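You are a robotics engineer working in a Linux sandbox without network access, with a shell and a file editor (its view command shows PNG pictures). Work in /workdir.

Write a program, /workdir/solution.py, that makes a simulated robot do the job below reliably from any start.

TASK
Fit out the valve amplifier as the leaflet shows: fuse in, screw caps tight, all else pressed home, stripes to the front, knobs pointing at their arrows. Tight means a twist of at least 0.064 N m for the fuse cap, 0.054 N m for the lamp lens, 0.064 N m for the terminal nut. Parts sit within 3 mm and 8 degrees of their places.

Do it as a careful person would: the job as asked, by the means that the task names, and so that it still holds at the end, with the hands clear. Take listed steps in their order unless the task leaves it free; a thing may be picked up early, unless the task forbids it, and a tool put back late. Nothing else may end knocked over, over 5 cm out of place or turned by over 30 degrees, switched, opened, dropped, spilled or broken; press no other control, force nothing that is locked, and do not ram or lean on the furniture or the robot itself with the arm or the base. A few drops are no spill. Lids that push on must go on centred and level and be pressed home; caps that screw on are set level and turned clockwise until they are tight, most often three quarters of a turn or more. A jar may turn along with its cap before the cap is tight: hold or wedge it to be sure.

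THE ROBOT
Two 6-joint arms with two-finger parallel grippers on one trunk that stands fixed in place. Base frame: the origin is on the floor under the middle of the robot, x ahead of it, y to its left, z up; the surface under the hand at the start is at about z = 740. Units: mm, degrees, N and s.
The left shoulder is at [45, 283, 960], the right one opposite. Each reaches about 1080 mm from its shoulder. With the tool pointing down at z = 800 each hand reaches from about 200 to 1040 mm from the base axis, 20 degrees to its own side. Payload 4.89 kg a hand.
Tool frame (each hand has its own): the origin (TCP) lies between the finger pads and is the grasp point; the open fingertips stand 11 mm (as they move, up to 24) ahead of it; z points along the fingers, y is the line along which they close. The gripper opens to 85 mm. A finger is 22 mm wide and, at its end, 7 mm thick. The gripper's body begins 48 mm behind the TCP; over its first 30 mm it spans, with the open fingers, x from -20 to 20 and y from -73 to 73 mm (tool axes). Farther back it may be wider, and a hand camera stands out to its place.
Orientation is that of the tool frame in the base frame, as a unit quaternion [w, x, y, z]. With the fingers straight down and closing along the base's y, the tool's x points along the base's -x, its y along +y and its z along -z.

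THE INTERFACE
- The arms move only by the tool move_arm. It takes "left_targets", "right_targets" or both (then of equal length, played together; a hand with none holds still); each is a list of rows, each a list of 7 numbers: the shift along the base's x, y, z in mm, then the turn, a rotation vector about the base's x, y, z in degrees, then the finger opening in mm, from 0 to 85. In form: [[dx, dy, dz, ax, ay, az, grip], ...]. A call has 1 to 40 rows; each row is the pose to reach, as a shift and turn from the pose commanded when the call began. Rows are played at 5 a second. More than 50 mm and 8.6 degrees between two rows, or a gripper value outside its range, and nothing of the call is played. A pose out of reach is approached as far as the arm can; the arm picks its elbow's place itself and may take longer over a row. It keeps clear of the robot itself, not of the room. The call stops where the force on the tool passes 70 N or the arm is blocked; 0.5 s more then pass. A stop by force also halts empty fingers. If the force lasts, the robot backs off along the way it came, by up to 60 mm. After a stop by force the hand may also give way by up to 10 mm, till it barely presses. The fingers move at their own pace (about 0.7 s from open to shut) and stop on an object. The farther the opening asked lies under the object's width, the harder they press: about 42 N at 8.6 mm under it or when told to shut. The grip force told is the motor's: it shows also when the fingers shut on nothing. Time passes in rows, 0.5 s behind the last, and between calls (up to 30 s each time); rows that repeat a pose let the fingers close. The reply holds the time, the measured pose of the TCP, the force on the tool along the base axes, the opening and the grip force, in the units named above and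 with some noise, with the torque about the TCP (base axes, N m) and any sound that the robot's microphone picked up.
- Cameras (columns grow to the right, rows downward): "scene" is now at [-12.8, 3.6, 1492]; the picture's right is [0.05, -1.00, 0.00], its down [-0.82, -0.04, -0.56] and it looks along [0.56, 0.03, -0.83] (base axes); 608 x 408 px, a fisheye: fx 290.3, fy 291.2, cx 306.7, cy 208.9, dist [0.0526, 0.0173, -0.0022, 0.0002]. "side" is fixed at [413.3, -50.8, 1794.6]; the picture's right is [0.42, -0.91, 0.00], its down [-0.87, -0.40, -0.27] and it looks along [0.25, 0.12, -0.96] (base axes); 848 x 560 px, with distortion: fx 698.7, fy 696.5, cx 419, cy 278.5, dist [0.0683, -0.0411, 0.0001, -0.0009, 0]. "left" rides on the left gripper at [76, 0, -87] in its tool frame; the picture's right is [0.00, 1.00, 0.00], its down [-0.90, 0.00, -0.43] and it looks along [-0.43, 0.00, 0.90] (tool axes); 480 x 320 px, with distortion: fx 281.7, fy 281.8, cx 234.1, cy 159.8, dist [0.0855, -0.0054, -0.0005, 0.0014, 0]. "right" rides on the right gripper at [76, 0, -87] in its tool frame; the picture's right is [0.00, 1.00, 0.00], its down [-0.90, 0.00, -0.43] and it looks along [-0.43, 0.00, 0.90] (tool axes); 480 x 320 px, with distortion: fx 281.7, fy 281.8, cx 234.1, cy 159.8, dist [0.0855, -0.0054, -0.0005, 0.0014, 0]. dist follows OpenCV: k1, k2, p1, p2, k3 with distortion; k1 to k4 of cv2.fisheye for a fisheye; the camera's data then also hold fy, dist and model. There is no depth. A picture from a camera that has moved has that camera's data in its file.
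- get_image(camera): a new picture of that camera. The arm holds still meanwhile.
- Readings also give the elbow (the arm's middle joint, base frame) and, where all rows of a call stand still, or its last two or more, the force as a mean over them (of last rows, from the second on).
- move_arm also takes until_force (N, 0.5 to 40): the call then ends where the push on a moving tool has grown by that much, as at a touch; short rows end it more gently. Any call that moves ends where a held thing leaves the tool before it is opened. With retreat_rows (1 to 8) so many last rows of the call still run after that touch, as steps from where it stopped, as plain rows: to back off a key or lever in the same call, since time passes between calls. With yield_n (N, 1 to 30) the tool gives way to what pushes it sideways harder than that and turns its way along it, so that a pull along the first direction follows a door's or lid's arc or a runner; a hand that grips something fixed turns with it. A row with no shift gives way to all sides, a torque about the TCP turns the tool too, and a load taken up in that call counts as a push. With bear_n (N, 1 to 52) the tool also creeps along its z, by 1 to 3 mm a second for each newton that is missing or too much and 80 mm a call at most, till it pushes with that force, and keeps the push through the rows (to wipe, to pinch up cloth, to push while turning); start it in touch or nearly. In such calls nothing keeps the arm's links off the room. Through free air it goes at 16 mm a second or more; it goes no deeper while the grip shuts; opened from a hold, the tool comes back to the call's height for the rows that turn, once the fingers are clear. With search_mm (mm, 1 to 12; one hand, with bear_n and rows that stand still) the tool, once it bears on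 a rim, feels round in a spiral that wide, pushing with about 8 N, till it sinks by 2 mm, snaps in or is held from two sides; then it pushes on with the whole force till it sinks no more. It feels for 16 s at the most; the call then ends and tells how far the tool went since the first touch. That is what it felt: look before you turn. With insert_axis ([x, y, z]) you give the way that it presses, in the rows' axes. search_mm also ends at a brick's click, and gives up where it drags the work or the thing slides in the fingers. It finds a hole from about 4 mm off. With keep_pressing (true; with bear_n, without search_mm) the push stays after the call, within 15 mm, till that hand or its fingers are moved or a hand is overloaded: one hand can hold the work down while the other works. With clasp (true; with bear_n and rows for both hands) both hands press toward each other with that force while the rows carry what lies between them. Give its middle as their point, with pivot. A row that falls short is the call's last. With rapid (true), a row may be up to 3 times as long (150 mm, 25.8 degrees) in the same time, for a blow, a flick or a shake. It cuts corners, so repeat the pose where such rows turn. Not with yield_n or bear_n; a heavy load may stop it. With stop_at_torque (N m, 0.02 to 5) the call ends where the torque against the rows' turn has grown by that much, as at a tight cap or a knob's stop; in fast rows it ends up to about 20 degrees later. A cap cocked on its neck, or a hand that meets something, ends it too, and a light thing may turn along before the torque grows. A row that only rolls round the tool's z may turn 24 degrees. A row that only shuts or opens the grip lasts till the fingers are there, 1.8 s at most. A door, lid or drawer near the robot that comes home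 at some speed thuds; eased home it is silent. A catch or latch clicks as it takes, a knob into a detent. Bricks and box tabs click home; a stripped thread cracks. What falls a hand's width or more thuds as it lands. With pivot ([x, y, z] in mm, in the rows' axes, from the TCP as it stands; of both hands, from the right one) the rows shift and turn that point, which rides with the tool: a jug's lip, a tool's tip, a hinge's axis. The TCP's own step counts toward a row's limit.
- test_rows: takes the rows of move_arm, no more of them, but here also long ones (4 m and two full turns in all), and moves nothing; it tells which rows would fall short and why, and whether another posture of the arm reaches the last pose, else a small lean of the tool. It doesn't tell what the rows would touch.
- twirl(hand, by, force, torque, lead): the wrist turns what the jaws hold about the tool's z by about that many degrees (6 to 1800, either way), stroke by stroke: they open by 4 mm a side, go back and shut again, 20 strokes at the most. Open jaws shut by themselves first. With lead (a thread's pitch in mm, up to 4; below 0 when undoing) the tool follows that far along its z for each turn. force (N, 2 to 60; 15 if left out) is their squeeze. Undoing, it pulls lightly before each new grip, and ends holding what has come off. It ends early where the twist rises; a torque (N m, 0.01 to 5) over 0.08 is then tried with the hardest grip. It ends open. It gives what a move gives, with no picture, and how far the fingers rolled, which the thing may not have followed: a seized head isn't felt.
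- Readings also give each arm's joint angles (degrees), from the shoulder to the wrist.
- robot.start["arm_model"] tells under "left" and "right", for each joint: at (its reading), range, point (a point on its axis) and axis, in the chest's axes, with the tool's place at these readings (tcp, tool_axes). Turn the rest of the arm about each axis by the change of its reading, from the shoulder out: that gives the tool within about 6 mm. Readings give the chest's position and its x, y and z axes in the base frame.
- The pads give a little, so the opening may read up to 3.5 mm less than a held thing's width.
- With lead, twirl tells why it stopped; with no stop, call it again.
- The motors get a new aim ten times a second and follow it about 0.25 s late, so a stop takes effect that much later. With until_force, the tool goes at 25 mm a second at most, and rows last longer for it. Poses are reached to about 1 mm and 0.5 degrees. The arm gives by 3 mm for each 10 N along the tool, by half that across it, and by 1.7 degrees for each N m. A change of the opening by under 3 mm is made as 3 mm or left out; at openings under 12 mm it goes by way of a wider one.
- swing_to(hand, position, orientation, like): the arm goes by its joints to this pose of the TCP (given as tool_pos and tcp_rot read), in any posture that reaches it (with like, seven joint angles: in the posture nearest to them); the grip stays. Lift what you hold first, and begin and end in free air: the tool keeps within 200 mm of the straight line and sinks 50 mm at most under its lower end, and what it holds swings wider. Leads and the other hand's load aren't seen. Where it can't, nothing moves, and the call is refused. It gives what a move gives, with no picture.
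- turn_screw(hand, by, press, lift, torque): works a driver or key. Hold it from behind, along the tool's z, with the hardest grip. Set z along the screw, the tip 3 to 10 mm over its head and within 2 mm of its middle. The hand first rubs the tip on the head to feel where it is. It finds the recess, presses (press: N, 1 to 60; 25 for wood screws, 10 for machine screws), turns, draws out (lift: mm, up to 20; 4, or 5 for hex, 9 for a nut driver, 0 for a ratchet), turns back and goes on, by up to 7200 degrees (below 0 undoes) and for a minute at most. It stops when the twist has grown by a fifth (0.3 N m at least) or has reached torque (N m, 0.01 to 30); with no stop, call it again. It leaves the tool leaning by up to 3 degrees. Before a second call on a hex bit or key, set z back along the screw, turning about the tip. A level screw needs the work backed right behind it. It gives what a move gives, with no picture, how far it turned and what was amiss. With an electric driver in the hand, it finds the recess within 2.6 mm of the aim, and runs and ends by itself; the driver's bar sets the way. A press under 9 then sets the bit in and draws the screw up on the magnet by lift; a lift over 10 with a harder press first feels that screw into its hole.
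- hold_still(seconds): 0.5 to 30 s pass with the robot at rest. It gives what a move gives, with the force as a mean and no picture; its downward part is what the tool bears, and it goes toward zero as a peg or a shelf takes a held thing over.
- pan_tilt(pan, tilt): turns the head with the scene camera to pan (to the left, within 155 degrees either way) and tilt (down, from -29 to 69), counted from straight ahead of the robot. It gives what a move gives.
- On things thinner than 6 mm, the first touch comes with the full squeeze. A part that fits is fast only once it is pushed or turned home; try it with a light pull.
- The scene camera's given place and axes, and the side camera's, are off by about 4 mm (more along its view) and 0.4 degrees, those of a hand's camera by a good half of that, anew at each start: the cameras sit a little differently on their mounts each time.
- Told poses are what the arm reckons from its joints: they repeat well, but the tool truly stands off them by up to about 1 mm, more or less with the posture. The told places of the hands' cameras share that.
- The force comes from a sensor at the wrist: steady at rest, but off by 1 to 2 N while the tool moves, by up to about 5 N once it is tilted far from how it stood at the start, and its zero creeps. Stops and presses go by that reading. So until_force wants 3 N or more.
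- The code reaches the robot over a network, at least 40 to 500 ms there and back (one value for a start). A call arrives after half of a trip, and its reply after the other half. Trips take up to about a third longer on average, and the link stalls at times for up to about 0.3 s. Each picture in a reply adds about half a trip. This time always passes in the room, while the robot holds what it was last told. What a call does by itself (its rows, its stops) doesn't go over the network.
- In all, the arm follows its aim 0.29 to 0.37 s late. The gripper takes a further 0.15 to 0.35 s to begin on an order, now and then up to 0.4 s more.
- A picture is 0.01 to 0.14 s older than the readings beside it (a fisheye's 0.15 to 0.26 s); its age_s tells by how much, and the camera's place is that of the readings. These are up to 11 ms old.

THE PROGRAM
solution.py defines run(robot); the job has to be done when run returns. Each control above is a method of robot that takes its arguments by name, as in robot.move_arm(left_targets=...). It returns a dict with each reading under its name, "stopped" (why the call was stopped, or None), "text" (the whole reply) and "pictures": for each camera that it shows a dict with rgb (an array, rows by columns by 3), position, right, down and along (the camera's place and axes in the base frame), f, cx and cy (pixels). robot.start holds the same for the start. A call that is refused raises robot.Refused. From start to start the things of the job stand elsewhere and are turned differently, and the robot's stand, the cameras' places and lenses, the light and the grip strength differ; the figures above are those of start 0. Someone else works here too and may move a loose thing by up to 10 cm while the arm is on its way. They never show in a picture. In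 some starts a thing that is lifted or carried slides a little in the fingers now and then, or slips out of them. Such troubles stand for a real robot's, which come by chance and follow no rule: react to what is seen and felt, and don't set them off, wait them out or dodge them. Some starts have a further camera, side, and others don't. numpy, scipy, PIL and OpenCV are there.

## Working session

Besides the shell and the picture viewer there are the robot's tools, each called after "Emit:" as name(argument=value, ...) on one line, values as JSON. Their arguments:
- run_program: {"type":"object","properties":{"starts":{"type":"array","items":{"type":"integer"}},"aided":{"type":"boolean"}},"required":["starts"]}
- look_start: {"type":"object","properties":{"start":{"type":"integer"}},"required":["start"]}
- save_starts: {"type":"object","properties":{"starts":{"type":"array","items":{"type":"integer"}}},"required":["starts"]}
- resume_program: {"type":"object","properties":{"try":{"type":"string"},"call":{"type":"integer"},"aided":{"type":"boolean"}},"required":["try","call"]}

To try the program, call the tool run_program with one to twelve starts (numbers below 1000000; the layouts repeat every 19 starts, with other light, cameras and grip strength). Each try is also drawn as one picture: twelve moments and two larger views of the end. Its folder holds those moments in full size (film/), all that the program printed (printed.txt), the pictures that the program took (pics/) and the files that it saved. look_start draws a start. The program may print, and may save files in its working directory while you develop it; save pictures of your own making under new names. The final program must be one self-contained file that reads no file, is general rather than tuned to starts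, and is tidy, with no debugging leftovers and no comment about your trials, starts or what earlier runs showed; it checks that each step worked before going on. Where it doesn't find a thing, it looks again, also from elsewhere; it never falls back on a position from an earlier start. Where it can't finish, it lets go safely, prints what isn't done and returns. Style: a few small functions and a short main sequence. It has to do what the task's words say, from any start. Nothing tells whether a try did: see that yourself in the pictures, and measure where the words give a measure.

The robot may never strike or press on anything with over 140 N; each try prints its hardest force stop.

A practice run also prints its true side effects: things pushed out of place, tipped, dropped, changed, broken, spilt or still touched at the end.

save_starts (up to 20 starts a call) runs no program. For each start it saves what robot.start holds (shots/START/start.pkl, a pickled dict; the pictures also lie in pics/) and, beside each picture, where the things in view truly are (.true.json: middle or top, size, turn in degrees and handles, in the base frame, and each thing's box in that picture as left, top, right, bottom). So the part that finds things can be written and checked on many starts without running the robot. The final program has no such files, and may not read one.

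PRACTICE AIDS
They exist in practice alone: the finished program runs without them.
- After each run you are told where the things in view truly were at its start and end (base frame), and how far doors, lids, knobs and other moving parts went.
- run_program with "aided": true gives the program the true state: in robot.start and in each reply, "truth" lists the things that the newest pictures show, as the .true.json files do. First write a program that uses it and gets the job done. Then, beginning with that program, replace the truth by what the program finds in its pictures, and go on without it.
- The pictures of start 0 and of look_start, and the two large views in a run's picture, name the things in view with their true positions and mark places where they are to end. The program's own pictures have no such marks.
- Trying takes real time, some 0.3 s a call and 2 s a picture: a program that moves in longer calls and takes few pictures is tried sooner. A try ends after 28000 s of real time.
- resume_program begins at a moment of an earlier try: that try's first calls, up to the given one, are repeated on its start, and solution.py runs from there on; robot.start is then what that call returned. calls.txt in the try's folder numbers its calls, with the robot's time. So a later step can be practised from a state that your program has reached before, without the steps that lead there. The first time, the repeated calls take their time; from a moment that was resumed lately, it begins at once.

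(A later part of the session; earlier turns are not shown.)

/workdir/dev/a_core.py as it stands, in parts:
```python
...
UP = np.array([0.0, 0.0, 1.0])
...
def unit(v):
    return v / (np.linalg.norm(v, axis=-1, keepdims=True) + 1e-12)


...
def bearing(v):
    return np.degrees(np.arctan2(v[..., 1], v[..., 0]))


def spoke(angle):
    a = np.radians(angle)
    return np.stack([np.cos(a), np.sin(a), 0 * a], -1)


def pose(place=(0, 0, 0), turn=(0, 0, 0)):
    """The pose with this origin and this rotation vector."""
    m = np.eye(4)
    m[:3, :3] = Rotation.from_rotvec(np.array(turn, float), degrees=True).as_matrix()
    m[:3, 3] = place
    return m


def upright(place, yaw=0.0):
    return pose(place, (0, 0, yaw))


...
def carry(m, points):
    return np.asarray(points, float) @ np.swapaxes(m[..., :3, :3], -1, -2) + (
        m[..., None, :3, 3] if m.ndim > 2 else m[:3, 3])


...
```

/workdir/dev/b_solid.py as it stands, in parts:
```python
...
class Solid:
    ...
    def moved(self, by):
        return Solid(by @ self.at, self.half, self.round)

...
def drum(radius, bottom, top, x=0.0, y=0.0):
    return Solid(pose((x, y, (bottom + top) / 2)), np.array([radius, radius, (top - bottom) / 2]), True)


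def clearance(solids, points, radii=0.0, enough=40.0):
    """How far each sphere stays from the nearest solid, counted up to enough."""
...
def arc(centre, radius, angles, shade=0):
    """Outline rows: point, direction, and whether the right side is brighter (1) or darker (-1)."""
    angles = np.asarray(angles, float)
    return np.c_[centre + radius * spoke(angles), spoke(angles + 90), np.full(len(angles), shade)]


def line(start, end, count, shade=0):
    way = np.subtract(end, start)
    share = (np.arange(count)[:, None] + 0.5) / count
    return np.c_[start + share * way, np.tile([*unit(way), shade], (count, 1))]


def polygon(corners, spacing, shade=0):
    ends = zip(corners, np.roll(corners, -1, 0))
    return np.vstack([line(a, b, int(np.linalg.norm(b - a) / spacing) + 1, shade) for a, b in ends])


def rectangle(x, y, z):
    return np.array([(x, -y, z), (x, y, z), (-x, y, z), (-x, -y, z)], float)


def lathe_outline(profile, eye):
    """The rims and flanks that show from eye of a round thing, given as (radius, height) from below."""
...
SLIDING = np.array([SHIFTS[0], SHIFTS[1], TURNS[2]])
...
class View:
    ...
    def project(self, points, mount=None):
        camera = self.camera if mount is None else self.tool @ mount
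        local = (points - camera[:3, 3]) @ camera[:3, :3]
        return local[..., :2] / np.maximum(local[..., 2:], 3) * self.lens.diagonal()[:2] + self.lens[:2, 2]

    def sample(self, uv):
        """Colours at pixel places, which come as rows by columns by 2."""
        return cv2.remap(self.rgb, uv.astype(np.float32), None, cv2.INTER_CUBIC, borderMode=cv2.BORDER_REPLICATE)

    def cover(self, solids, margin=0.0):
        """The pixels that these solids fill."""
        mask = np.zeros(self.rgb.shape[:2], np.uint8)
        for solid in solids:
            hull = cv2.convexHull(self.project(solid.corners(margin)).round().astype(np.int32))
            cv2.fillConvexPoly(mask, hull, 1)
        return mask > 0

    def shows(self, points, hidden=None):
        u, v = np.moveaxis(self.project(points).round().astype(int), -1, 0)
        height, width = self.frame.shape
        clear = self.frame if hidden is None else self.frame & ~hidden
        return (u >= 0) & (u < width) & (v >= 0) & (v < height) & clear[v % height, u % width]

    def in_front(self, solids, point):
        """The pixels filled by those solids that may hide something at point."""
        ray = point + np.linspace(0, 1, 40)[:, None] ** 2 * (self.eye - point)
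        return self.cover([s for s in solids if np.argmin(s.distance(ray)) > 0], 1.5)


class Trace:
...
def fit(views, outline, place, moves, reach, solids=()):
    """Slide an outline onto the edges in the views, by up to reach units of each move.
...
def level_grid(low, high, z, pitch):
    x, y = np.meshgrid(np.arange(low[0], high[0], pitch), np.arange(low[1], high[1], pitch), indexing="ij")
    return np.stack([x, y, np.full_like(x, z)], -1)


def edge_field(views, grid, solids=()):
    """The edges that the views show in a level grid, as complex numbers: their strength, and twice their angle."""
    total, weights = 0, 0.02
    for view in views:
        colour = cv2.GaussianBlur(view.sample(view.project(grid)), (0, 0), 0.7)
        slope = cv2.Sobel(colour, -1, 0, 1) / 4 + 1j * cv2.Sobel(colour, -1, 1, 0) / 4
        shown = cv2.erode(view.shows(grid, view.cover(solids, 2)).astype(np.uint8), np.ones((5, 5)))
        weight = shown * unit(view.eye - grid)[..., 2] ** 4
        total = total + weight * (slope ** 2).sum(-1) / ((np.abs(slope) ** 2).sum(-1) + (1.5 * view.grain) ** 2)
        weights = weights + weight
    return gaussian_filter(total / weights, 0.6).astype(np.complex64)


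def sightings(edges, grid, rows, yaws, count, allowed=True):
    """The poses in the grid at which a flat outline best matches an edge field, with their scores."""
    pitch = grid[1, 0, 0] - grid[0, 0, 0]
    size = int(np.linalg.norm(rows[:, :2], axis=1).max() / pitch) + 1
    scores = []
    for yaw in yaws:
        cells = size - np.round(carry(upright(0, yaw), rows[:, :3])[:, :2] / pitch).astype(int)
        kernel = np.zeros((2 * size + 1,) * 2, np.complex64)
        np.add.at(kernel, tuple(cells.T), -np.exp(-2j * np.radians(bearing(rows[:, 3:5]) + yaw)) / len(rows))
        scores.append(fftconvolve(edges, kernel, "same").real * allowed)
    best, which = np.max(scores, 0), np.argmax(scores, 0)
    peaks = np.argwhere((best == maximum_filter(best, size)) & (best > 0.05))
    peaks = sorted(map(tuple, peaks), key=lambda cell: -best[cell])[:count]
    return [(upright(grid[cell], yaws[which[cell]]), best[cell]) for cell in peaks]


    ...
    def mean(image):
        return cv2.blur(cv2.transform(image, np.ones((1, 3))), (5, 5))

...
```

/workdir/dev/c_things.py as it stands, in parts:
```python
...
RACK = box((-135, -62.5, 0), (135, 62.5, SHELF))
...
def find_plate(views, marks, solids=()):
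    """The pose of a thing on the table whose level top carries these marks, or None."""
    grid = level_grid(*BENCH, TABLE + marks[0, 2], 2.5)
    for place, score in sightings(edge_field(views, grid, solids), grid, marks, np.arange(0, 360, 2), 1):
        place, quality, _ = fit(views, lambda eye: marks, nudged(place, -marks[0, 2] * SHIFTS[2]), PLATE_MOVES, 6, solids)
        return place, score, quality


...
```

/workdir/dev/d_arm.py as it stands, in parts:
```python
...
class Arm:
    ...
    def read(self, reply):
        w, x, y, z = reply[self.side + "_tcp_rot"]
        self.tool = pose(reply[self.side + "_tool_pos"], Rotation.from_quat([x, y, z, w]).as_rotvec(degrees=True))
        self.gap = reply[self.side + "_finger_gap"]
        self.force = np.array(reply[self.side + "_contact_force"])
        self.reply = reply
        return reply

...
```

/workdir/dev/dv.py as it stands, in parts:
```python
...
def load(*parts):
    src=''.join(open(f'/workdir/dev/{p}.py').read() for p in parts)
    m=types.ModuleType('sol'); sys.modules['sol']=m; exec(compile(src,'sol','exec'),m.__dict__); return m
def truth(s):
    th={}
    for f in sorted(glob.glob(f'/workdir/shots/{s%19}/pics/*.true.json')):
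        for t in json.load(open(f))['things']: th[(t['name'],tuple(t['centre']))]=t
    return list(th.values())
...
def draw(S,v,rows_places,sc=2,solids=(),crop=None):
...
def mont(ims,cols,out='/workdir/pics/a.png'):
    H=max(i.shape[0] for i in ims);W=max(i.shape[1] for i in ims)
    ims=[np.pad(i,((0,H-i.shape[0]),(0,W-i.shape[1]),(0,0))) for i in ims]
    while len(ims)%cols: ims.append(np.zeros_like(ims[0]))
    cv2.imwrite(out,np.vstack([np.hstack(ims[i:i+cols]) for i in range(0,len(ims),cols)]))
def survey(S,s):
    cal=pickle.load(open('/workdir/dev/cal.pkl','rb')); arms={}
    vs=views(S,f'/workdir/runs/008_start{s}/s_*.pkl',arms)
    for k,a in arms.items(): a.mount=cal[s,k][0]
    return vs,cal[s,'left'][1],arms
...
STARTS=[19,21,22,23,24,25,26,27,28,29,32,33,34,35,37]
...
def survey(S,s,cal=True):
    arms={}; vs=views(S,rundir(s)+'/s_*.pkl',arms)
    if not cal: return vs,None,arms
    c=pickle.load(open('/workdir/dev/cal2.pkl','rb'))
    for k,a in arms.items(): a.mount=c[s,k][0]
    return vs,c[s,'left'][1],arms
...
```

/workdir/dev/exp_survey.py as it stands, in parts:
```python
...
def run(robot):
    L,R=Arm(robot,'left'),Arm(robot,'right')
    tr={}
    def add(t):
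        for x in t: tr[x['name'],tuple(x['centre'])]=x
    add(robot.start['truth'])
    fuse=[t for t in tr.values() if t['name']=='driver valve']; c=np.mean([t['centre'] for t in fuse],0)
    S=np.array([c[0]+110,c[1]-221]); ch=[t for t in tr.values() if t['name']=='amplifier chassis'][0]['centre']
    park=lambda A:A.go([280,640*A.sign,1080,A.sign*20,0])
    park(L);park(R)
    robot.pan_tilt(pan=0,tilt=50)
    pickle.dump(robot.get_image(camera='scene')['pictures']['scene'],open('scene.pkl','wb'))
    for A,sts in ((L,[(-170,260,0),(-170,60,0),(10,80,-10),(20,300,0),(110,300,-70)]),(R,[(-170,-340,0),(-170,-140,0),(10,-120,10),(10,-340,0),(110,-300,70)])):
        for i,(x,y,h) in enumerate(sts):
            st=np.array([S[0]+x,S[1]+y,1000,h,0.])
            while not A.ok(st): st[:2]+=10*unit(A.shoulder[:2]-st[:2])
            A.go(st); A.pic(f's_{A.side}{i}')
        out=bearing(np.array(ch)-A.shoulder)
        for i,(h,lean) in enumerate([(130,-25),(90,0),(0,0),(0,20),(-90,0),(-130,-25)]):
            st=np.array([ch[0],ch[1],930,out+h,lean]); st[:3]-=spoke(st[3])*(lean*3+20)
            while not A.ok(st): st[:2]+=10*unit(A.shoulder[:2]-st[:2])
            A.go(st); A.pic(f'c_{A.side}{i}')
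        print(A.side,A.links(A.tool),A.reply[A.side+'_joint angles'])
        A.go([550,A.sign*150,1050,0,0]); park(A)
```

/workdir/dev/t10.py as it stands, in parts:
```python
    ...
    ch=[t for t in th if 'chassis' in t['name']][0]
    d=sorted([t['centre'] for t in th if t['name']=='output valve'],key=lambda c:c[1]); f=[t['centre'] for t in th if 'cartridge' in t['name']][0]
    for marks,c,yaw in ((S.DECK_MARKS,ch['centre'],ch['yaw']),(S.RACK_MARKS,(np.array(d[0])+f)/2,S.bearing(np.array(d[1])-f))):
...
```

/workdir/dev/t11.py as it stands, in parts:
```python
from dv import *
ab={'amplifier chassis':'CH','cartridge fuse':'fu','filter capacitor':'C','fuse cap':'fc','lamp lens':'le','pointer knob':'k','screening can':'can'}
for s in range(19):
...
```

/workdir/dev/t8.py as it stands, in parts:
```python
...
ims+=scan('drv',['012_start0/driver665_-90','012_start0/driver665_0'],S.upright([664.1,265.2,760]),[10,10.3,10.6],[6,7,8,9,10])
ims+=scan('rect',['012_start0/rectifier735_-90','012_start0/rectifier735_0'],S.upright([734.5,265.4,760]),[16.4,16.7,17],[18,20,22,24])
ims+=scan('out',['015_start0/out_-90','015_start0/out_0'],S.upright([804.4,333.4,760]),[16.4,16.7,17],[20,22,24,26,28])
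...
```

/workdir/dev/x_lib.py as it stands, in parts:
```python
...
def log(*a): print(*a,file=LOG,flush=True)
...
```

View /workdir/pics/a.png

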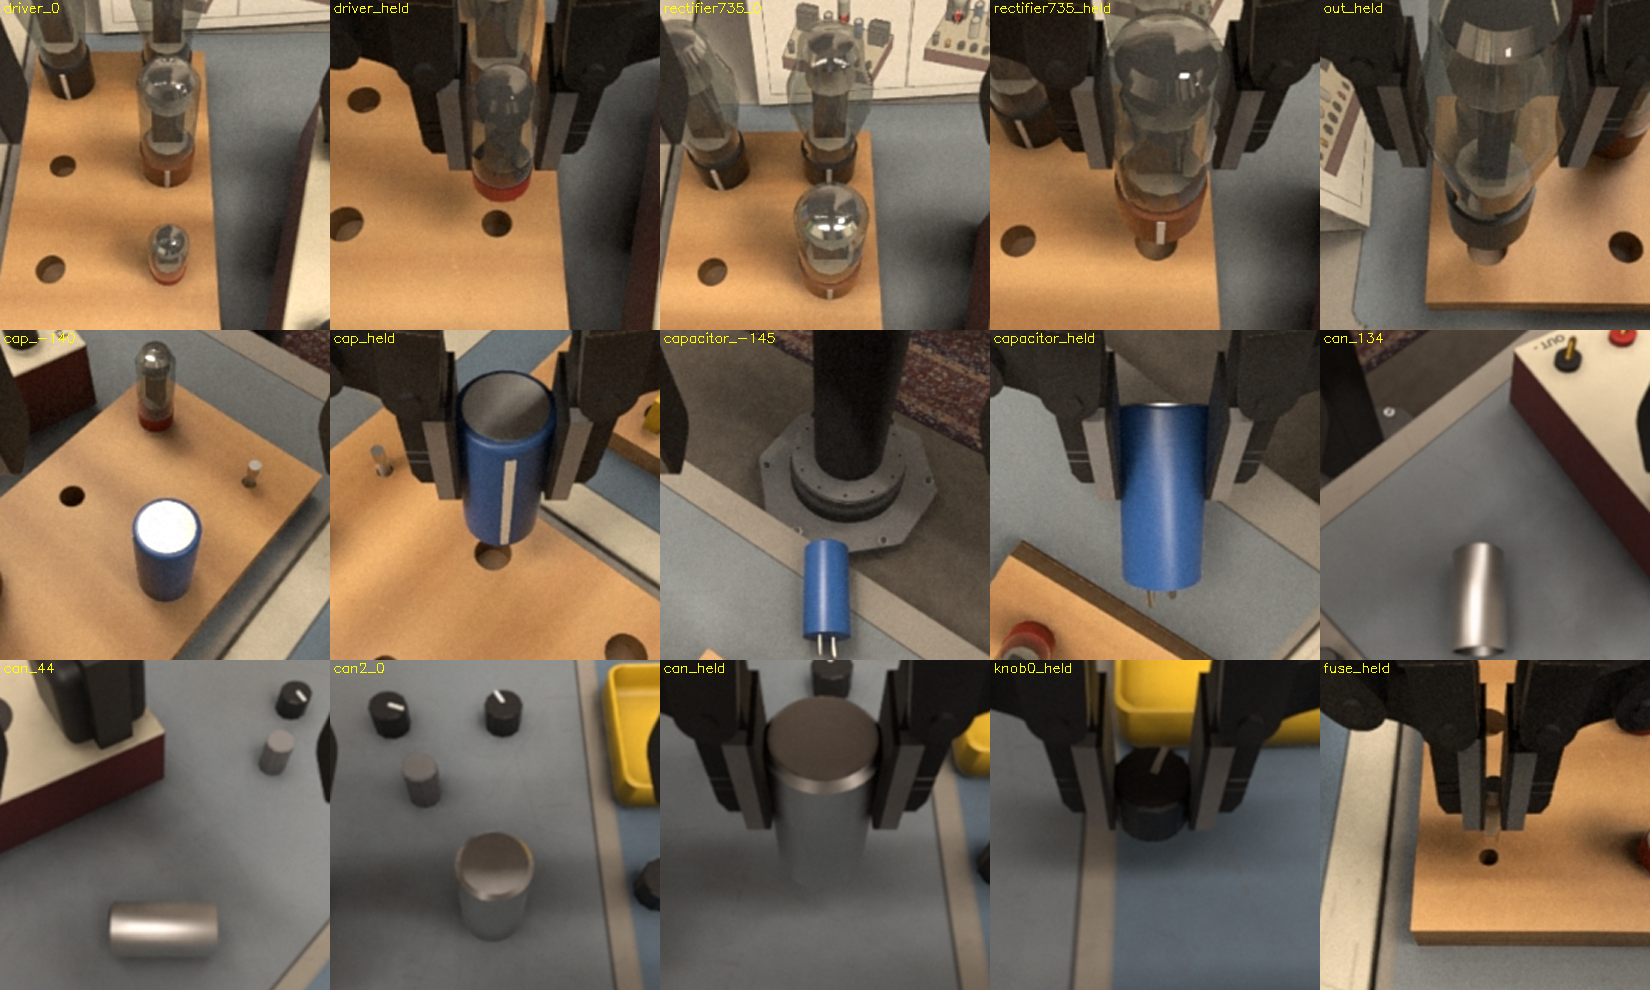

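```bash
cd /workdir/dev && python - <<'E'
s=open('b_solid.py').read()
i=s.index('def edge_field'); j=s.index('def sightings')
s=s[:i]+'''def edge_field(views, grid, solids=()):
    """The edges that the views show in a level grid, as complex numbers: their strength, and twice their angle."""
    total, weights = np.zeros(grid.shape[:2], np.complex64), np.full(grid.shape[:2], 0.02, np.float32)
    for view in views:
        shown = np.argwhere(view.shows(grid[::10, ::10])) * 10
        if not len(shown):
            continue
        window = tuple(slice(max(a - 10, 0), b + 10) for a, b in zip(shown.min(0), shown.max(0)))
        uv = view.project(grid[window]).astype(np.float32)
        colour = cv2.GaussianBlur(view.sample(uv), (0, 0), 0.7)
        x, y = cv2.Sobel(colour, -1, 0, 1) / 4, cv2.Sobel(colour, -1, 1, 0) / 4
        xx, xy, yy = (cv2.transform(a * b, np.ones((1, 3))) for a, b in ((x, x), (x, y), (y, y)))
        clear = cv2.erode((view.frame & ~view.cover(solids, 2)).astype(np.float32), np.ones((5, 5)))
        weight = cv2.remap(clear, uv, None, cv2.INTER_LINEAR) * unit(view.eye - grid[window])[..., 2] ** 4
        total[window] += weight * (xx - yy + 2j * xy) / (xx + yy + (1.5 * view.grain) ** 2)
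        weights[window] += weight
    return gaussian_filter(total / weights, 0.6)


'''+s[j:]
open('b_solid.py','w').write(s)
E
cat > e_parts.py <<'E'


# ---------------------------------------------------------------- the parts

@dataclass(eq=False)
class Kind:
    """A sort of part. Its own frame stands in the middle of its bottom, with x toward its mark."""
    name: str
    profile: list       # (radius, height) from below
    tint: tuple         # logarithms of red over green and of blue over green
    holds: tuple        # heights at which the fingertips may take it, best first
    pins: float = 0     # how far its pins stand out below
    mark: tuple = ()    # the ends of its stripe or pointer, as (radius, height)
    period: float = 0   # the turn after which it fits its seat again; 0 if any turn will do
    lead: float = 0     # the pitch of its thread

    @property
    def radius(self):
        return max(r for r, _ in self.profile)

    @property
    def height(self):
        return self.profile[-1][1]

    def outline(self, eye):
        return lathe_outline(self.profile, eye)


GREY = (0.0, 0.0)
FUSE = Kind("fuse", [(3.1, 0), (3.1, 32)], GREY, (22,))
FUSE_CAP = Kind("fuse cap", [(9.1, 0), (9.1, 25.5)], GREY, (10,), lead=1.5)
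LENS = Kind("lamp lens", [(8.8, 0), (8.8, 10), (7.3, 14.5), (4, 17.5)], (0.6, -0.9), (3,), lead=1.25)
BLACK_NUT = Kind("black nut", [(7.6, 0), (7.6, 16)], GREY, (4,), lead=1.0)
RED_NUT = Kind("red nut", [(7.6, 0), (7.6, 16)], (0.9, 0.0), (4,), lead=1.0)
KNOB = Kind("knob", [(11.1, 0), (11.1, 17)], GREY, (4,), mark=((3, 17), (10, 17)), period=360)
CAPACITOR = Kind("capacitor", [(13.3, 0), (13.3, 54)], (-0.5, 0.5), (25, 35), 11, ((13.5, 4), (13.5, 40)), 360)
CAN = Kind("can", [(15, 0), (15, 56), (13.3, 58)], GREY, (30, 40))
DRIVER = Kind("driver valve", [(10.3, 0), (10.3, 10), (9.9, 10), (9.9, 40), (7, 47), (3, 50)], (0.4, -0.1), (22,), 10, period=90)
RECTIFIER = Kind("rectifier", [(16.7, 0), (16.7, 21), (16, 21), (16, 72), (12, 81), (5, 86)], (0.3, -0.2), (45, 55), 14,
                 ((17, 3), (17, 17)), 360)
OUTPUT = Kind("output valve", [(16.7, 0), (16.7, 26), (15.5, 26), (21.5, 65), (20, 76), (13, 92), (11, 103), (4, 108)],
              GREY, (52,), 14, ((17, 3), (17, 21)), 360)


def lying_pose(kind, middle, toward):
    """The pose of a part that lies with its middle there and its top toward that bearing."""
    return upright(middle, toward) @ pose((-kind.height / 2, 0, 0), (0, 90, 0))


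@dataclass(eq=False)
class Part:
    kind: Kind
    place: np.ndarray
    quality: float = 0.0

    @property
    def lies(self):
        return abs(self.place[2, 2]) < 0.7

    @property
    def middle(self):
        return carry(self.place, UP * self.kind.height / 2)

    def solids(self):
        kind = self.kind
        drums = [drum(kind.radius, 0, kind.height)] + [drum(7, -kind.pins, 0)] * (kind.pins > 0)
        return [d.moved(self.place) for d in drums]

    def refit(self, views, reach, solids=(), moves=None):
        """Correct the pose by the views; returns the number of outline points that were in sight."""
        if moves is None:
            moves = SLIDING * [[1], [1], [80 / self.kind.height]] if self.lies else SLIDING[:2]
        self.place, self.quality, seen = fit(views, self.kind.outline, self.place, moves, reach, solids)
        return seen

    def colour(self, views, solids=()):
        kind = self.kind
        inside = carry(self.place, [0.3 * kind.radius * spoke(a) + UP * kind.height * z
                                    for a in (0, 120, 240) for z in np.linspace(0.2, 0.8, 5)])
        seen = [v.sample(v.project(inside)[None])[0][v.shows(inside, v.in_front(solids, self.middle))] for v in views]
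        return np.median(np.vstack(seen), 0)

    def off_tint(self, views, solids=()):
        red, green, blue = np.log(self.colour(views, solids) + 8)
        return np.hypot(*np.subtract((red - green, blue - green), self.kind.tint))


def spot_parts(views, kinds, region, floor, allowed, solids):
    """Whatever may be one of these kinds of part, standing or lying at the level floor."""
    fields, parts = {}, []
    for kind, lies in product(kinds, (False, True)):
        level = kind.radius if lies else max(z for r, z in kind.profile if r > 0.85 * kind.radius)
        step = round(level / 4) * 4
        grid = level_grid(*region, floor + step, 1.3)
        if step not in fields:
            fields[step] = edge_field(views, grid, solids)
        if lies:
            rows = polygon(rectangle(kind.height / 2, kind.radius, 0), 2)
        else:
            rows = arc(0, max(r for r, z in kind.profile if z == level), np.arange(0, 360, 7.5))
        yaws = np.arange(0, 180, 180 / kind.height) if lies else [0]
        for place, score in sightings(fields[step], grid, rows, yaws, 8, allowed(grid)):
            x, y = place[:2, 3]
            part = Part(kind, lying_pose(kind, (x, y, floor + level), bearing(place[:3, 0])) if lies else upright((x, y, floor)))
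            near = sorted((v for v in views if v.shows(part.middle)), key=lambda v: np.linalg.norm(v.eye - part.middle))[:6]
            if near and part.refit(near, 3, solids) > 20:
                part.score, part.col = score, part.colour(near, solids)
                parts.append(part)
    return parts
E
cat > t16.py <<'E'
from dv import *
import time
S=load('a_core','b_solid','c_things','e_parts'); out={}
for s in map(int,sys.argv[1:]):
    vs,ch,arms=survey(S,s); t0=time.time()
    sol=[x.moved(ch) for x in S.CHASSIS]
    rk=S.find_plate(vs,S.RACK_MARKS,sol)[0]; sol.append(S.RACK.moved(rk))
    allowed=lambda g:S.clearance([sol[0],sol[-1]],g*[1,1,0]+[0,0,750])>5
    P=S.spot_parts(vs,[S.FUSE_CAP,S.LENS,S.BLACK_NUT,S.KNOB,S.CAPACITOR,S.CAN],((330,-600),(1060,500)),740,allowed,sol)
    print(s,len(P),time.time()-t0)
    pickle.dump([(p.kind.name,p.place,p.quality,p.score,p.col,p.middle,p.lies) for p in P],open(f'/tmp/spots{s}.pkl','wb'))
E
python t16.py 19 && cat > t17.py <<'E'
from dv import *
for s in map(int,sys.argv[1:]):
    P=sorted(pickle.load(open(f'/tmp/spots{s}.pkl','rb')),key=lambda p:-p[2]); T=truth(s); done=[]
    for p in P:
        if any(np.linalg.norm(p[5][:2]-d[:2])<16 for d in done): continue
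        done.append(p[5]); riv=[q for q in P if q is not p and np.linalg.norm(q[5][:2]-p[5][:2])<16]
        t=min(T,key=lambda t:np.linalg.norm(np.array(t['centre'][:2])-p[5][:2])); e=p[5][:2]-t['centre'][:2]
        c=np.log(p[4]+8)
        if p[2]>.2: print(s,f"{p[0]:10s}{'L' if p[6] else ' '} q{p[2]:.2f} s{p[3]:.2f}",p[5][:2].round(),f'{c[0]-c[1]:.2f} {c[2]-c[1]:.2f} {p[4].mean():.0f}',(t['name'],e) if np.hypot(*e)<15 else '---',' '.join(f"{q[0]}{'L' if q[6] else ''}:{q[2]:.2f}" for q in riv[:2]))
E
python t17.py 19
```

```text
19 96 11.744501829147339
19 capacitor L q0.54 s0.55 [501. 269.] -0.28 0.38 107 ('filter capacitor', array([-4.68, -4.13])) canL:0.28
19 knob        q0.52 s0.54 [ 802. -140.] -0.01 -0.04 77 ('pointer knob', array([-0.51, -0.02])) lamp lens:0.36 black nut:0.31
19 lamp lens   q0.51 s0.69 [831. -46.] 0.47 -1.29 118 ('lamp lens', array([0.17, 0.4 ])) black nut:0.40 black nutL:0.32
19 knob        q0.51 s0.60 [ 692. -285.] 0.01 -0.03 72 ('pointer knob', array([ 0.54, -1.49])) black nut:0.35
19 black nut   q0.51 s0.84 [ 633. -305.] 0.74 -0.07 135 --- lamp lens:0.34 black nutL:0.31
19 knob        q0.51 s0.54 [ 804. -208.] 0.00 -0.03 86 ('pointer knob', array([ 0.38, -0.44])) 
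19 fuse cap    q0.48 s0.48 [ 751. -164.] 0.00 -0.02 135 ('fuse cap', array([-0.06, -0.53])) lamp lens:0.40
19 can       L q0.48 s0.46 [ 979. -557.] 0.02 -0.09 241 --- 
19 black nut   q0.48 s0.53 [ 573. -273.] 0.01 -0.02 64 --- lamp lens:0.42 black nutL:0.37
19 can       L q0.47 s0.45 [1008. -565.] 0.02 -0.09 242 --- 
19 black nut L q0.38 s0.33 [620. 441.] 0.29 -0.42 134 --- 
19 capacitor L q0.37 s0.62 [623. 460.] 0.28 -0.41 124 --- black nutL:0.32 canL:0.31
19 can         q0.35 s0.35 [914.  29.] 0.08 -0.20 120 --- capacitor:0.34
19 can       L q0.34 s0.47 [ 477. -381.] 0.04 -0.08 173 --- capacitorL:0.29 knobL:0.26
19 capacitor   q0.33 s0.33 [ 909. -482.] -0.01 -0.05 63 --- can:0.27
19 capacitor L q0.33 s0.50 [ 486. -538.] 0.04 -0.08 174 --- fuse capL:0.29 fuse capL:0.29
19 can       L q0.33 s0.45 [645. 462.] 0.26 -0.34 156 --- capacitorL:0.30
19 can       L q0.32 s0.45 [800.  78.] -0.33 0.36 107 ('filter capacitor', array([-7.43,  5.23])) 
19 black nut   q0.31 s0.36 [968.  64.] 0.09 -0.14 117 --- 
19 capacitor L q0.31 s0.55 [ 483. -572.] 0.03 -0.09 173 --- 
19 capacitor L q0.31 s0.49 [ 486. -512.] 0.04 -0.08 171 --- lamp lensL:0.29 knobL:0.29
19 capacitor L q0.31 s0.53 [484. 215.] 0.06 -0.09 147 --- lamp lensL:0.28 knobL:0.27
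19 lamp lens   q0.30 s0.35 [660. 475.] 0.27 -0.42 151 --- black nutL:0.30
19 fuse cap  L q0.30 s0.42 [ 487. -591.] 0.04 -0.08 173 --- 
19 knob        q0.30 s0.41 [683. 455.] 0.35 -1.15 67 --- 
19 can       L q0.30 s0.45 [ 613. -191.] 0.04 -0.08 116 ('screening can', array([6.61, 1.97])) 
19 knob      L q0.28 s0.46 [ 483. -398.] 0.04 -0.08 176 --- fuse capL:0.25
19 knob      L q0.28 s0.46 [ 484. -473.] 0.04 -0.08 172 --- 
19 fuse cap    q0.28 s0.34 [ 904. -141.] 0.02 -0.06 133 --- 
19 can         q0.27 s0.44 [ 910. -427.] 0.01 -0.04 56 --- capacitor:0.27
19 capacitor   q0.26 s0.36 [ 761. -604.] 0.28 -0.44 143 --- can:0.21
19 knob      L q0.26 s0.45 [ 483. -423.] 0.03 -0.08 175 --- lamp lensL:0.25
19 fuse cap    q0.26 s0.34 [ 907. -346.] 0.03 -0.10 110 --- 
19 knob        q0.26 s0.42 [1053.  173.] 0.06 -0.06 175 --- fuse cap:0.25 black nutL:0.24
19 fuse cap    q0.25 s0.35 [517. 280.] -0.32 0.37 111 ('filter capacitor', array([11.12,  7.13])) 
19 black nut L q0.25 s0.30 [1048.  321.] 0.09 -0.13 134 --- black nut:0.21 fuse cap:0.19
19 can         q0.24 s0.51 [ 981. -353.] 0.03 -0.09 209 --- capacitor:0.22
19 fuse cap    q0.22 s0.40 [ 594. -180.] -0.00 -0.03 213 --- 
19 capacitor   q0.22 s0.44 [989. 221.] 0.10 -0.10 155 --- can:0.22
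19 capacitor   q0.22 s0.36 [ 735. -595.] -0.06 -0.14 109 --- can:0.18
19 can         q0.21 s0.33 [1014.  253.] 0.08 -0.10 169 --- capacitor:0.20
```

```bash
cd /workdir/dev && cat > t18.py <<'E'
from dv import *
S=load('a_core','b_solid','c_things','e_parts'); ims=[]
for s in map(int,sys.argv[1:]):
    vs,ch,arms=survey(S,s)
    sol=[x.moved(ch) for x in S.CHASSIS]
    for t in truth(s):
        if 'can' not in t['name']: continue
        c=np.array(t['centre']); g=S.level_grid(c[:2]-52,c[:2]+52,755,1.3); e=S.edge_field(vs,g,sol)
        im=cv2.cvtColor(np.dstack([(np.angle(e)%(2*np.pi))*90/np.pi,0*e.real+200,np.abs(e).clip(0,1)*255]).astype(np.uint8),cv2.COLOR_HSV2BGR)
        ims.append(cv2.resize(im[::-1,::-1],(200,200)))
        p=S.Part(S.CAN,S.lying_pose(S.CAN,c,t['yaw']-90))
        near=sorted((v for v in vs if v.shows(p.middle)), key=lambda v: np.linalg.norm(v.eye - p.middle))[:6]
        n=p.refit(near,2,sol); print(s,c,p.middle-c,round(p.quality,2),n,len(near))
        for v in (near*3)[:3]: ims.append(draw(S,v,[(S.CAN.outline,p.place)],2,crop=(c,200)))
mont(ims,8)
E
python t18.py 19 21 25 35
```

```text
19 [ 923. -148.  755.] [-2.7   0.51  0.  ] 0.18 495 6
19 [ 606. -193.  755.] [-3.35  1.89  0.  ] 0.16 408 6
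21 [ 810. -188.  755.] [2.47 1.85 0.  ] 0.25 275 6
21 [ 529. -293.  755.] [2.81 1.64 0.  ] 0.2 294 4
25 [ 588. -263.  755.] [-2.55  0.97  0.  ] 0.16 404 6
25 [ 854. -328.  755.] [2.27 2.72 0.  ] 0.18 409 5
35 [ 591. -238.  755.] [-2.19 -1.63  0.  ] 0.18 392 6
35 [ 920. -228.  755.] [ 1.83 -2.37  0.  ] 0.18 419 5
```

View /workdir/pics/a.png

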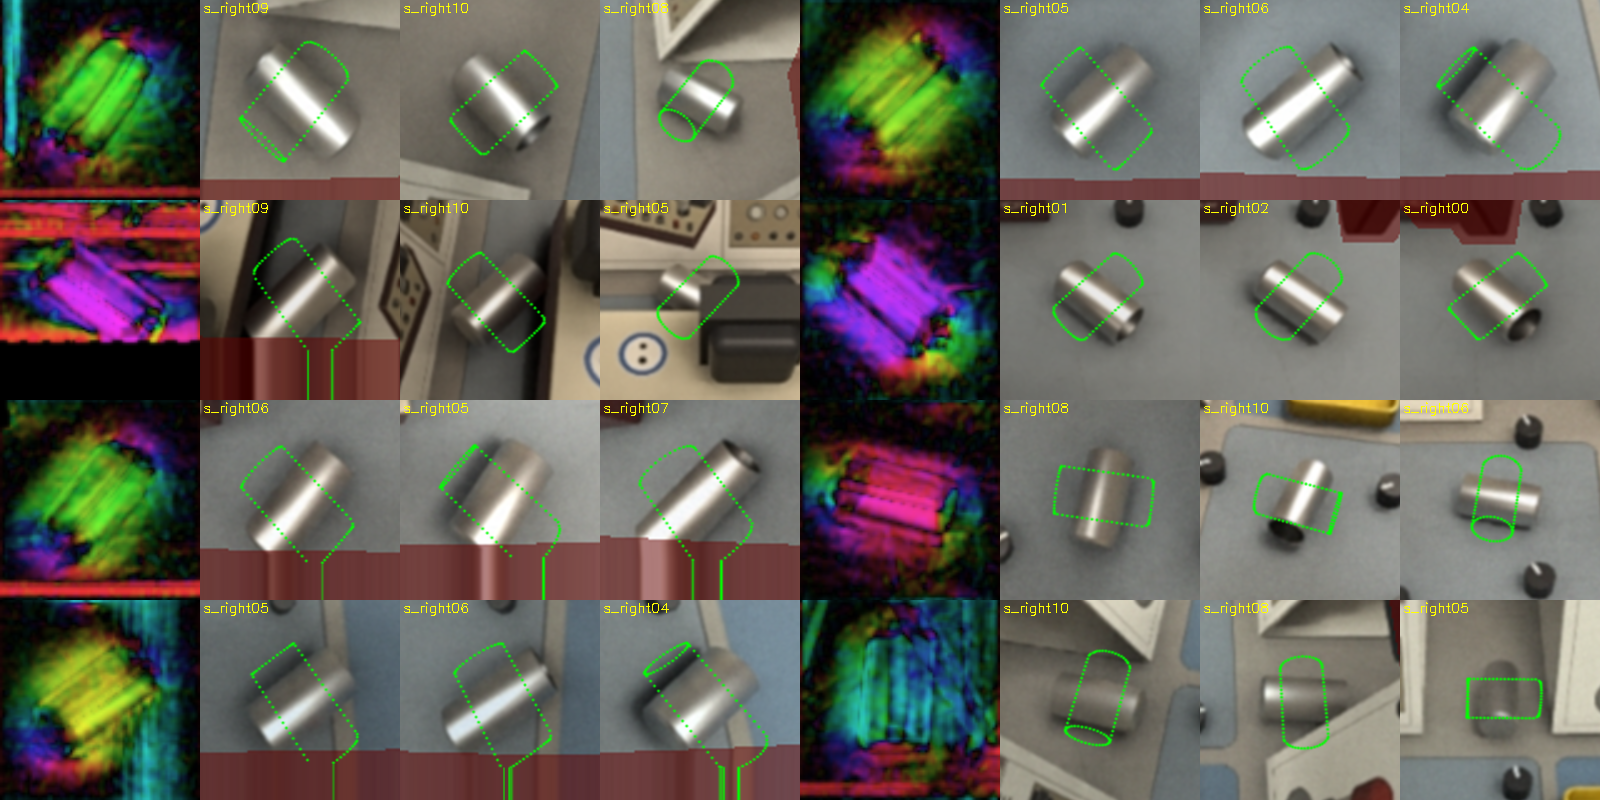

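```bash
cd /workdir/dev && python - <<'E'
s=open('e_parts.py').read()
s=s.replace('''            rows = polygon(rectangle(kind.height / 2, kind.radius, 0), 2)
''','''            half, lanes = kind.height / 2, np.array([-1, -1, -0.7, -0.35, 0, 0.35, 0.7, 1, 1]) * kind.radius
            beyond = np.outer([-1, 1], half + np.array([0, 0, 0.15, 0.3]) * half).ravel()
            rows = np.vstack([line((-half, y, 0), (half, y, 0), 16) for y in lanes]
                             + [line((x, -kind.radius, 0), (x, kind.radius, 0), 9) for x in beyond])
''')
open('e_parts.py','w').write(s)
E
sed -i "s/t\['yaw'\]-90/t['yaw']/" t18.py; python t18.py 19 21 25 35; (python t16.py 19 21 22 23 24 25 26 27 & python t16.py 28 29 32 33 34 35 37; wait) | tr '\n' ' '
cat > t19.py <<'E'
from dv import *
nm={'pointer knob':'knob','filter capacitor':'capacitor','screening can':'can','fuse cap':'fuse cap','lamp lens':'lamp lens'}
from collections import defaultdict
pos=defaultdict(list); neg=defaultdict(list)
for s in STARTS:
    P=pickle.load(open(f'/tmp/spots{s}.pkl','rb')); T=truth(s); used=set()
    for t in T:
        if t['name'] not in nm: continue
        k=nm[t['name']]; c=np.array(t['centre'][:2]); L=t['tilt']>45
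        m=[p for p in P if p[0]==k and p[6]==L and np.linalg.norm(p[5][:2]-c)<12]
        if not m: print('miss',s,k,c); continue
        p=max(m,key=lambda p:p[2]); col=np.log(p[4]+8); pos[k,L].append((p[2],p[3],np.linalg.norm(p[5][:2]-c),col[0]-col[1],col[2]-col[1]))
    for p in P:
        if min(np.linalg.norm(p[5][:2]-t['centre'][:2]) for t in T)>30: neg[p[0],p[6]].append((p[2],p[3],s,*p[5][:2].round()))
for k in pos:
    a=np.array(pos[k]); print(k,len(a),'min',a.min(0),'med',np.median(a,0),'max',a.max(0))
    print('     neg',[(round(float(x[0]),2),round(float(x[1]),2),x[2],int(x[3]),int(x[4])) for x in sorted(neg[k],key=lambda x:-x[0]*x[1])[:5]])
E
python t19.py
```

```text
19 [ 923. -148.  755.] [-0.31  0.89  0.  ] 0.37 437 6
19 [ 606. -193.  755.] [ 1.66 -1.31  0.  ] 0.33 429 6
21 [ 810. -188.  755.] [-0.52 -0.05  0.  ] 0.51 280 6
21 [ 529. -293.  755.] [0.01 1.3  0.  ] 0.59 314 4
25 [ 588. -263.  755.] [ 1.76 -1.01  0.  ] 0.47 439 6
25 [ 854. -328.  755.] [0.46 1.34 0.  ] 0.45 381 5
35 [ 591. -238.  755.] [ 0.73 -0.9   0.  ] 0.47 472 6
35 [ 920. -228.  755.] [1.65 0.9  0.  ] 0.46 453 5
28 96 12.041419506072998 29 96 11.220033168792725 32 96 11.470788478851318 33 96 10.964043617248535 34 96 11.099708318710327 35 96 11.473171949386597 37 96 11.574576377868652 19 96 12.282286882400513 21 96 11.660629272460938 22 96 10.801507711410522 23 96 10.565011501312256 24 96 11.207646131515503 25 96 10.94457483291626 26 96 11.175156116485596 27 96 11.026902198791504 miss 26 fuse cap [ 545. -189.]
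miss 34 can [ 588. -174.]
miss 37 capacitor [785. 284.]
('capacitor', True) 29 min [ 0.38  0.33  3.31 -0.46  0.29] med [ 0.52  0.46  5.36 -0.3   0.36] max [ 0.66  0.55  6.51 -0.15  0.43]
     neg [(0.46, 0.52, 34, 522, 360), (0.46, 0.48, 35, 624, 455), (0.45, 0.47, 28, 521, 456), (0.42, 0.47, 32, 623, 454), (0.44, 0.45, 29, 521, 354)]
('can', True) 29 min [ 0.25  0.32  0.18 -0.05 -0.13] med [ 0.46  0.44  1.05  0.03 -0.06] max [ 0.6   0.51 10.28  0.09 -0.02]
     neg [(0.44, 0.44, 26, 708, -577), (0.4, 0.47, 34, 518, 362), (0.4, 0.46, 25, 675, 313), (0.43, 0.43, 28, 518, 463), (0.4, 0.41, 29, 517, 361)]
('knob', False) 45 min [ 0.41  0.46  0.06 -0.01 -0.11] med [ 0.59  0.59  0.69  0.04 -0.06] max [ 0.66  0.69  1.88  0.1  -0.02]
     neg [(0.55, 0.58, 22, 978, -551), (0.54, 0.58, 23, 976, -551), (0.37, 0.6, 25, 758, 397), (0.41, 0.53, 26, 725, -579), (0.5, 0.42, 28, 982, -587)]
('fuse cap', False) 10 min [ 0.42  0.37  0.17 -0.   -0.09] med [ 0.54  0.56  0.7   0.02 -0.05] max [ 0.62  0.73  1.83  0.06 -0.02]
     neg [(0.47, 0.58, 23, 963, -549), (0.45, 0.59, 22, 967, -542), (0.51, 0.51, 28, 973, -581), (0.49, 0.51, 22, 971, -510), (0.47, 0.53, 22, 971, -528)]
('lamp lens', False) 15 min [ 0.35  0.62  0.27  0.42 -1.6 ] med [ 0.51  0.74  0.89  0.49 -1.37] max [ 0.57  0.81  1.54  0.53 -1.15]
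     neg [(0.68, 0.62, 23, 986, -552), (0.69, 0.57, 22, 988, -552), (0.57, 0.66, 21, 614, -486), (0.51, 0.72, 29, 458, -363), (0.49, 0.7, 27, 451, -290)]
('fuse cap', True) 4 min [ 0.33  0.35  0.54  0.03 -0.06] med [ 0.47  0.4   1.06  0.04 -0.05] max [ 0.52  0.43  2.41  0.08 -0.02]
     neg [(0.57, 0.38, 22, 986, -574), (0.54, 0.38, 25, 717, 393), (0.49, 0.42, 35, 878, -565), (0.56, 0.36, 23, 982, -574), (0.46, 0.43, 34, 569, 443)]
```

View /workdir/pics/a.png

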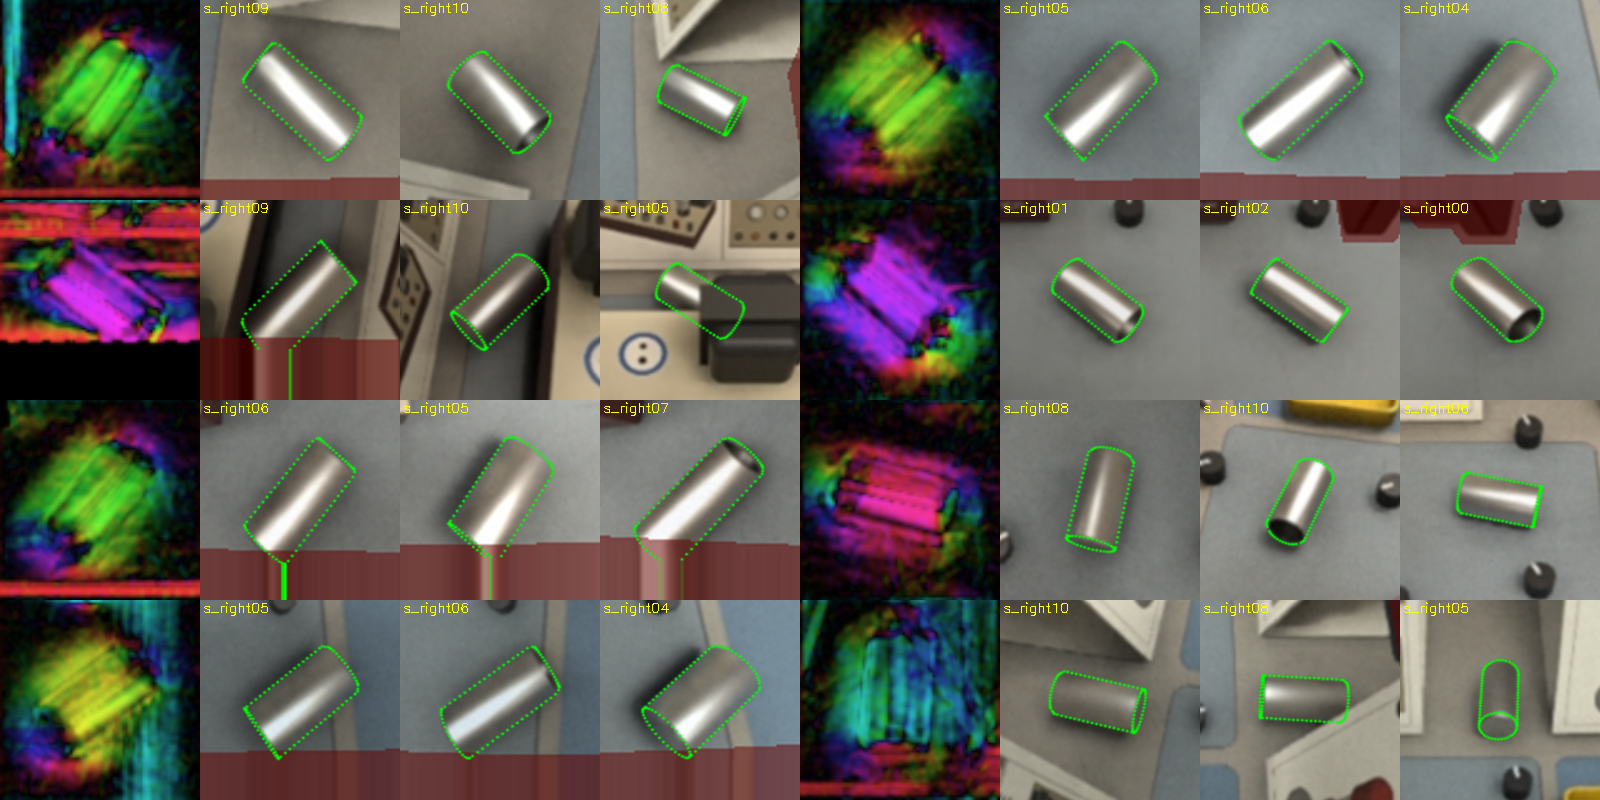

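```bash
cd /workdir/dev && cat > t20.py <<'E'
from dv import *
S=load('a_core','b_solid','c_things','e_parts'); ims=[]
K={k.name:k for k in vars(S).values() if isinstance(k,S.Kind)}
for s,name,x,y in [(26,'fuse cap',545,-189),(34,'can',588,-174),(26,'can',708,-577),(34,'can',518,362),(25,'can',675,313),(25,'knob',758,397),(25,'fuse cap',717,393),(34,'fuse cap',569,443),(21,'lamp lens',614,-486),(29,'lamp lens',458,-363)]:
    vs,ch,arms=survey(S,s); P=pickle.load(open(f'/tmp/spots{s}.pkl','rb'))
    m=[p for p in P if p[0]==name and np.hypot(*(p[5][:2]-(x,y)))<4]
    c=np.array([x,y,755.]); near=sorted((v for v in vs if v.shows(c)), key=lambda v: np.linalg.norm(v.eye - c))[:6]
    print(s,name,len(near),[(p[0],p[6],round(p[2],2),round(p[3],2)) for p in P if np.hypot(*(p[5][:2]-(x,y)))<25])
    for v in (near*3)[:3]: ims.append(draw(S,v,[(K[name].outline,p[1]) for p in m[:1]],2,crop=(c,200)))
mont(ims,6)
E
python t20.py
```

```text
26 fuse cap 6 [('lamp lens', np.False_, np.float64(0.47), np.float32(0.49))]
34 can 6 [('fuse cap', np.False_, np.float64(0.24), np.float32(0.46))]
26 can 3 [('fuse cap', np.False_, np.float64(0.34), np.float32(0.52)), ('fuse cap', np.False_, np.float64(0.25), np.float32(0.43)), ('fuse cap', np.True_, np.float64(0.27), np.float32(0.38)), ('fuse cap', np.True_, np.float64(0.23), np.float32(0.36)), ('lamp lens', np.False_, np.float64(0.3), np.float32(0.43)), ('lamp lens', np.False_, np.float64(0.27), np.float32(0.4)), ('black nut', np.False_, np.float64(0.34), np.float32(0.5)), ('black nut', np.False_, np.float64(0.31), np.float32(0.49)), ('knob', np.False_, np.float64(0.41), np.float32(0.53)), ('knob', np.False_, np.float64(0.36), np.float32(0.46)), ('knob', np.True_, np.float64(0.36), np.float32(0.35)), ('capacitor', np.False_, np.float64(0.29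), np.float32(0.5)), ('capacitor', np.False_, np.float64(0.26), np.float32(0.42)), ('capacitor', np.True_, np.float64(0.41), np.float32(0.48)), ('can', np.False_, np.float64(0.27), np.float32(0.5)), ('can', np.False_, np.float64(0.27), np.float32(0.42)), ('can', np.True_, np.float64(0.44), np.float32(0.44)), ('can', np.True_, np.float64(0.29), np.float32(0.39))]
34 can 4 [('fuse cap', np.True_, np.float64(0.44), np.float32(0.39)), ('fuse cap', np.True_, np.float64(0.36), np.float32(0.39)), ('fuse cap', np.True_, np.float64(0.44), np.float32(0.35)), ('lamp lens', np.True_, np.float64(0.34), np.float32(0.34)), ('lamp lens', np.True_, np.float64(0.41), np.float32(0.34)), ('lamp lens', np.True_, np.float64(0.39), np.float32(0.32)), ('black nut', np.False_, np.float64(0.36), np.float32(0.44)), ('black nut', np.True_, np.float64(0.39), np.float32(0.34)), ('black nut', np.True_, np.float64(0.39), np.float32(0.32)), ('knob', np.True_, np.float64(0.34), np.float32(0.37)), ('capacitor', np.True_, np.float64(0.46), np.float32(0.52)), ('can', np.True_, np.float64(0.4), np.float32(0.47))]
25 can 6 [('fuse cap', np.True_, np.float64(0.4), np.float32(0.38)), ('lamp lens', np.True_, np.float64(0.37), np.float32(0.33)), ('knob', np.True_, np.float64(0.36), np.float32(0.37)), ('capacitor', np.True_, np.float64(0.35), np.float32(0.52)), ('can', np.True_, np.float64(0.4), np.float32(0.46))]
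25 knob 6 [('fuse cap', np.False_, np.float64(0.36), np.float32(0.41)), ('lamp lens', np.False_, np.float64(0.42), np.float32(0.43)), ('black nut', np.True_, np.float64(0.38), np.float32(0.34)), ('knob', np.False_, np.float64(0.37), np.float32(0.6)), ('knob', np.True_, np.float64(0.39), np.float32(0.34)), ('capacitor', np.True_, np.float64(0.38), np.float32(0.5)), ('can', np.True_, np.float64(0.32), np.float32(0.35))]
25 fuse cap 6 [('fuse cap', np.True_, np.float64(0.41), np.float32(0.44)), ('fuse cap', np.True_, np.float64(0.54), np.float32(0.38)), ('fuse cap', np.True_, np.float64(0.44), np.float32(0.37)), ('fuse cap', np.True_, np.float64(0.41), np.float32(0.37)), ('lamp lens', np.True_, np.float64(0.39), np.float32(0.36)), ('lamp lens', np.True_, np.float64(0.37), np.float32(0.35)), ('lamp lens', np.True_, np.float64(0.44), np.float32(0.32)), ('black nut', np.True_, np.float64(0.4), np.float32(0.35)), ('black nut', np.True_, np.float64(0.45), np.float32(0.35)), ('black nut', np.True_, np.float64(0.36), np.float32(0.35)), ('black nut', np.True_, np.float64(0.38), np.float32(0.34)), ('knob', np.True_, np.float64(0.39), np.float32(0.36)), ('knob', np.True_, np.float64(0.43), np.float32(0.35)), ('knob', np.True_, np.float64(0.39), np.float32(0.34)), ('capacitor', np.True_, np.float64(0.38), np.float32(0.5)), ('can', np.True_, np.float64(0.32), np.float32(0.35))]
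34 fuse cap 6 [('fuse cap', np.True_, np.float64(0.46), np.float32(0.43)), ('fuse cap', np.True_, np.float64(0.42), np.float32(0.43)), ('lamp lens', np.True_, np.float64(0.4), np.float32(0.35)), ('lamp lens', np.True_, np.float64(0.35), np.float32(0.35)), ('lamp lens', np.True_, np.float64(0.34), np.float32(0.33)), ('black nut', np.True_, np.float64(0.41), np.float32(0.35)), ('black nut', np.True_, np.float64(0.38), np.float32(0.33)), ('black nut', np.True_, np.float64(0.35), np.float32(0.33)), ('knob', np.True_, np.float64(0.4), np.float32(0.37)), ('knob', np.True_, np.float64(0.41), np.float32(0.37)), ('knob', np.True_, np.float64(0.36), np.float32(0.35)), ('capacitor', np.True_, np.float64(0.32), np.float32(0.47)), ('capacitor', np.True_, np.float64(0.38), np.float32(0.46)), ('can', np.True_, np.float64(0.34), np.float32(0.37))]
21 lamp lens 4 [('fuse cap', np.False_, np.float64(0.3), np.float32(0.48)), ('lamp lens', np.False_, np.float64(0.57), np.float32(0.66)), ('black nut', np.False_, np.float64(0.63), np.float32(0.66)), ('knob', np.False_, np.float64(0.31), np.float32(0.61))]
29 lamp lens 3 [('fuse cap', np.False_, np.float64(0.29), np.float32(0.47)), ('lamp lens', np.False_, np.float64(0.51), np.float32(0.72)), ('lamp lens', np.True_, np.float64(0.42), np.float32(0.35)), ('black nut', np.False_, np.float64(0.66), np.float32(0.61)), ('black nut', np.True_, np.float64(0.31), np.float32(0.37)), ('knob', np.False_, np.float64(0.29), np.float32(0.49))]
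```

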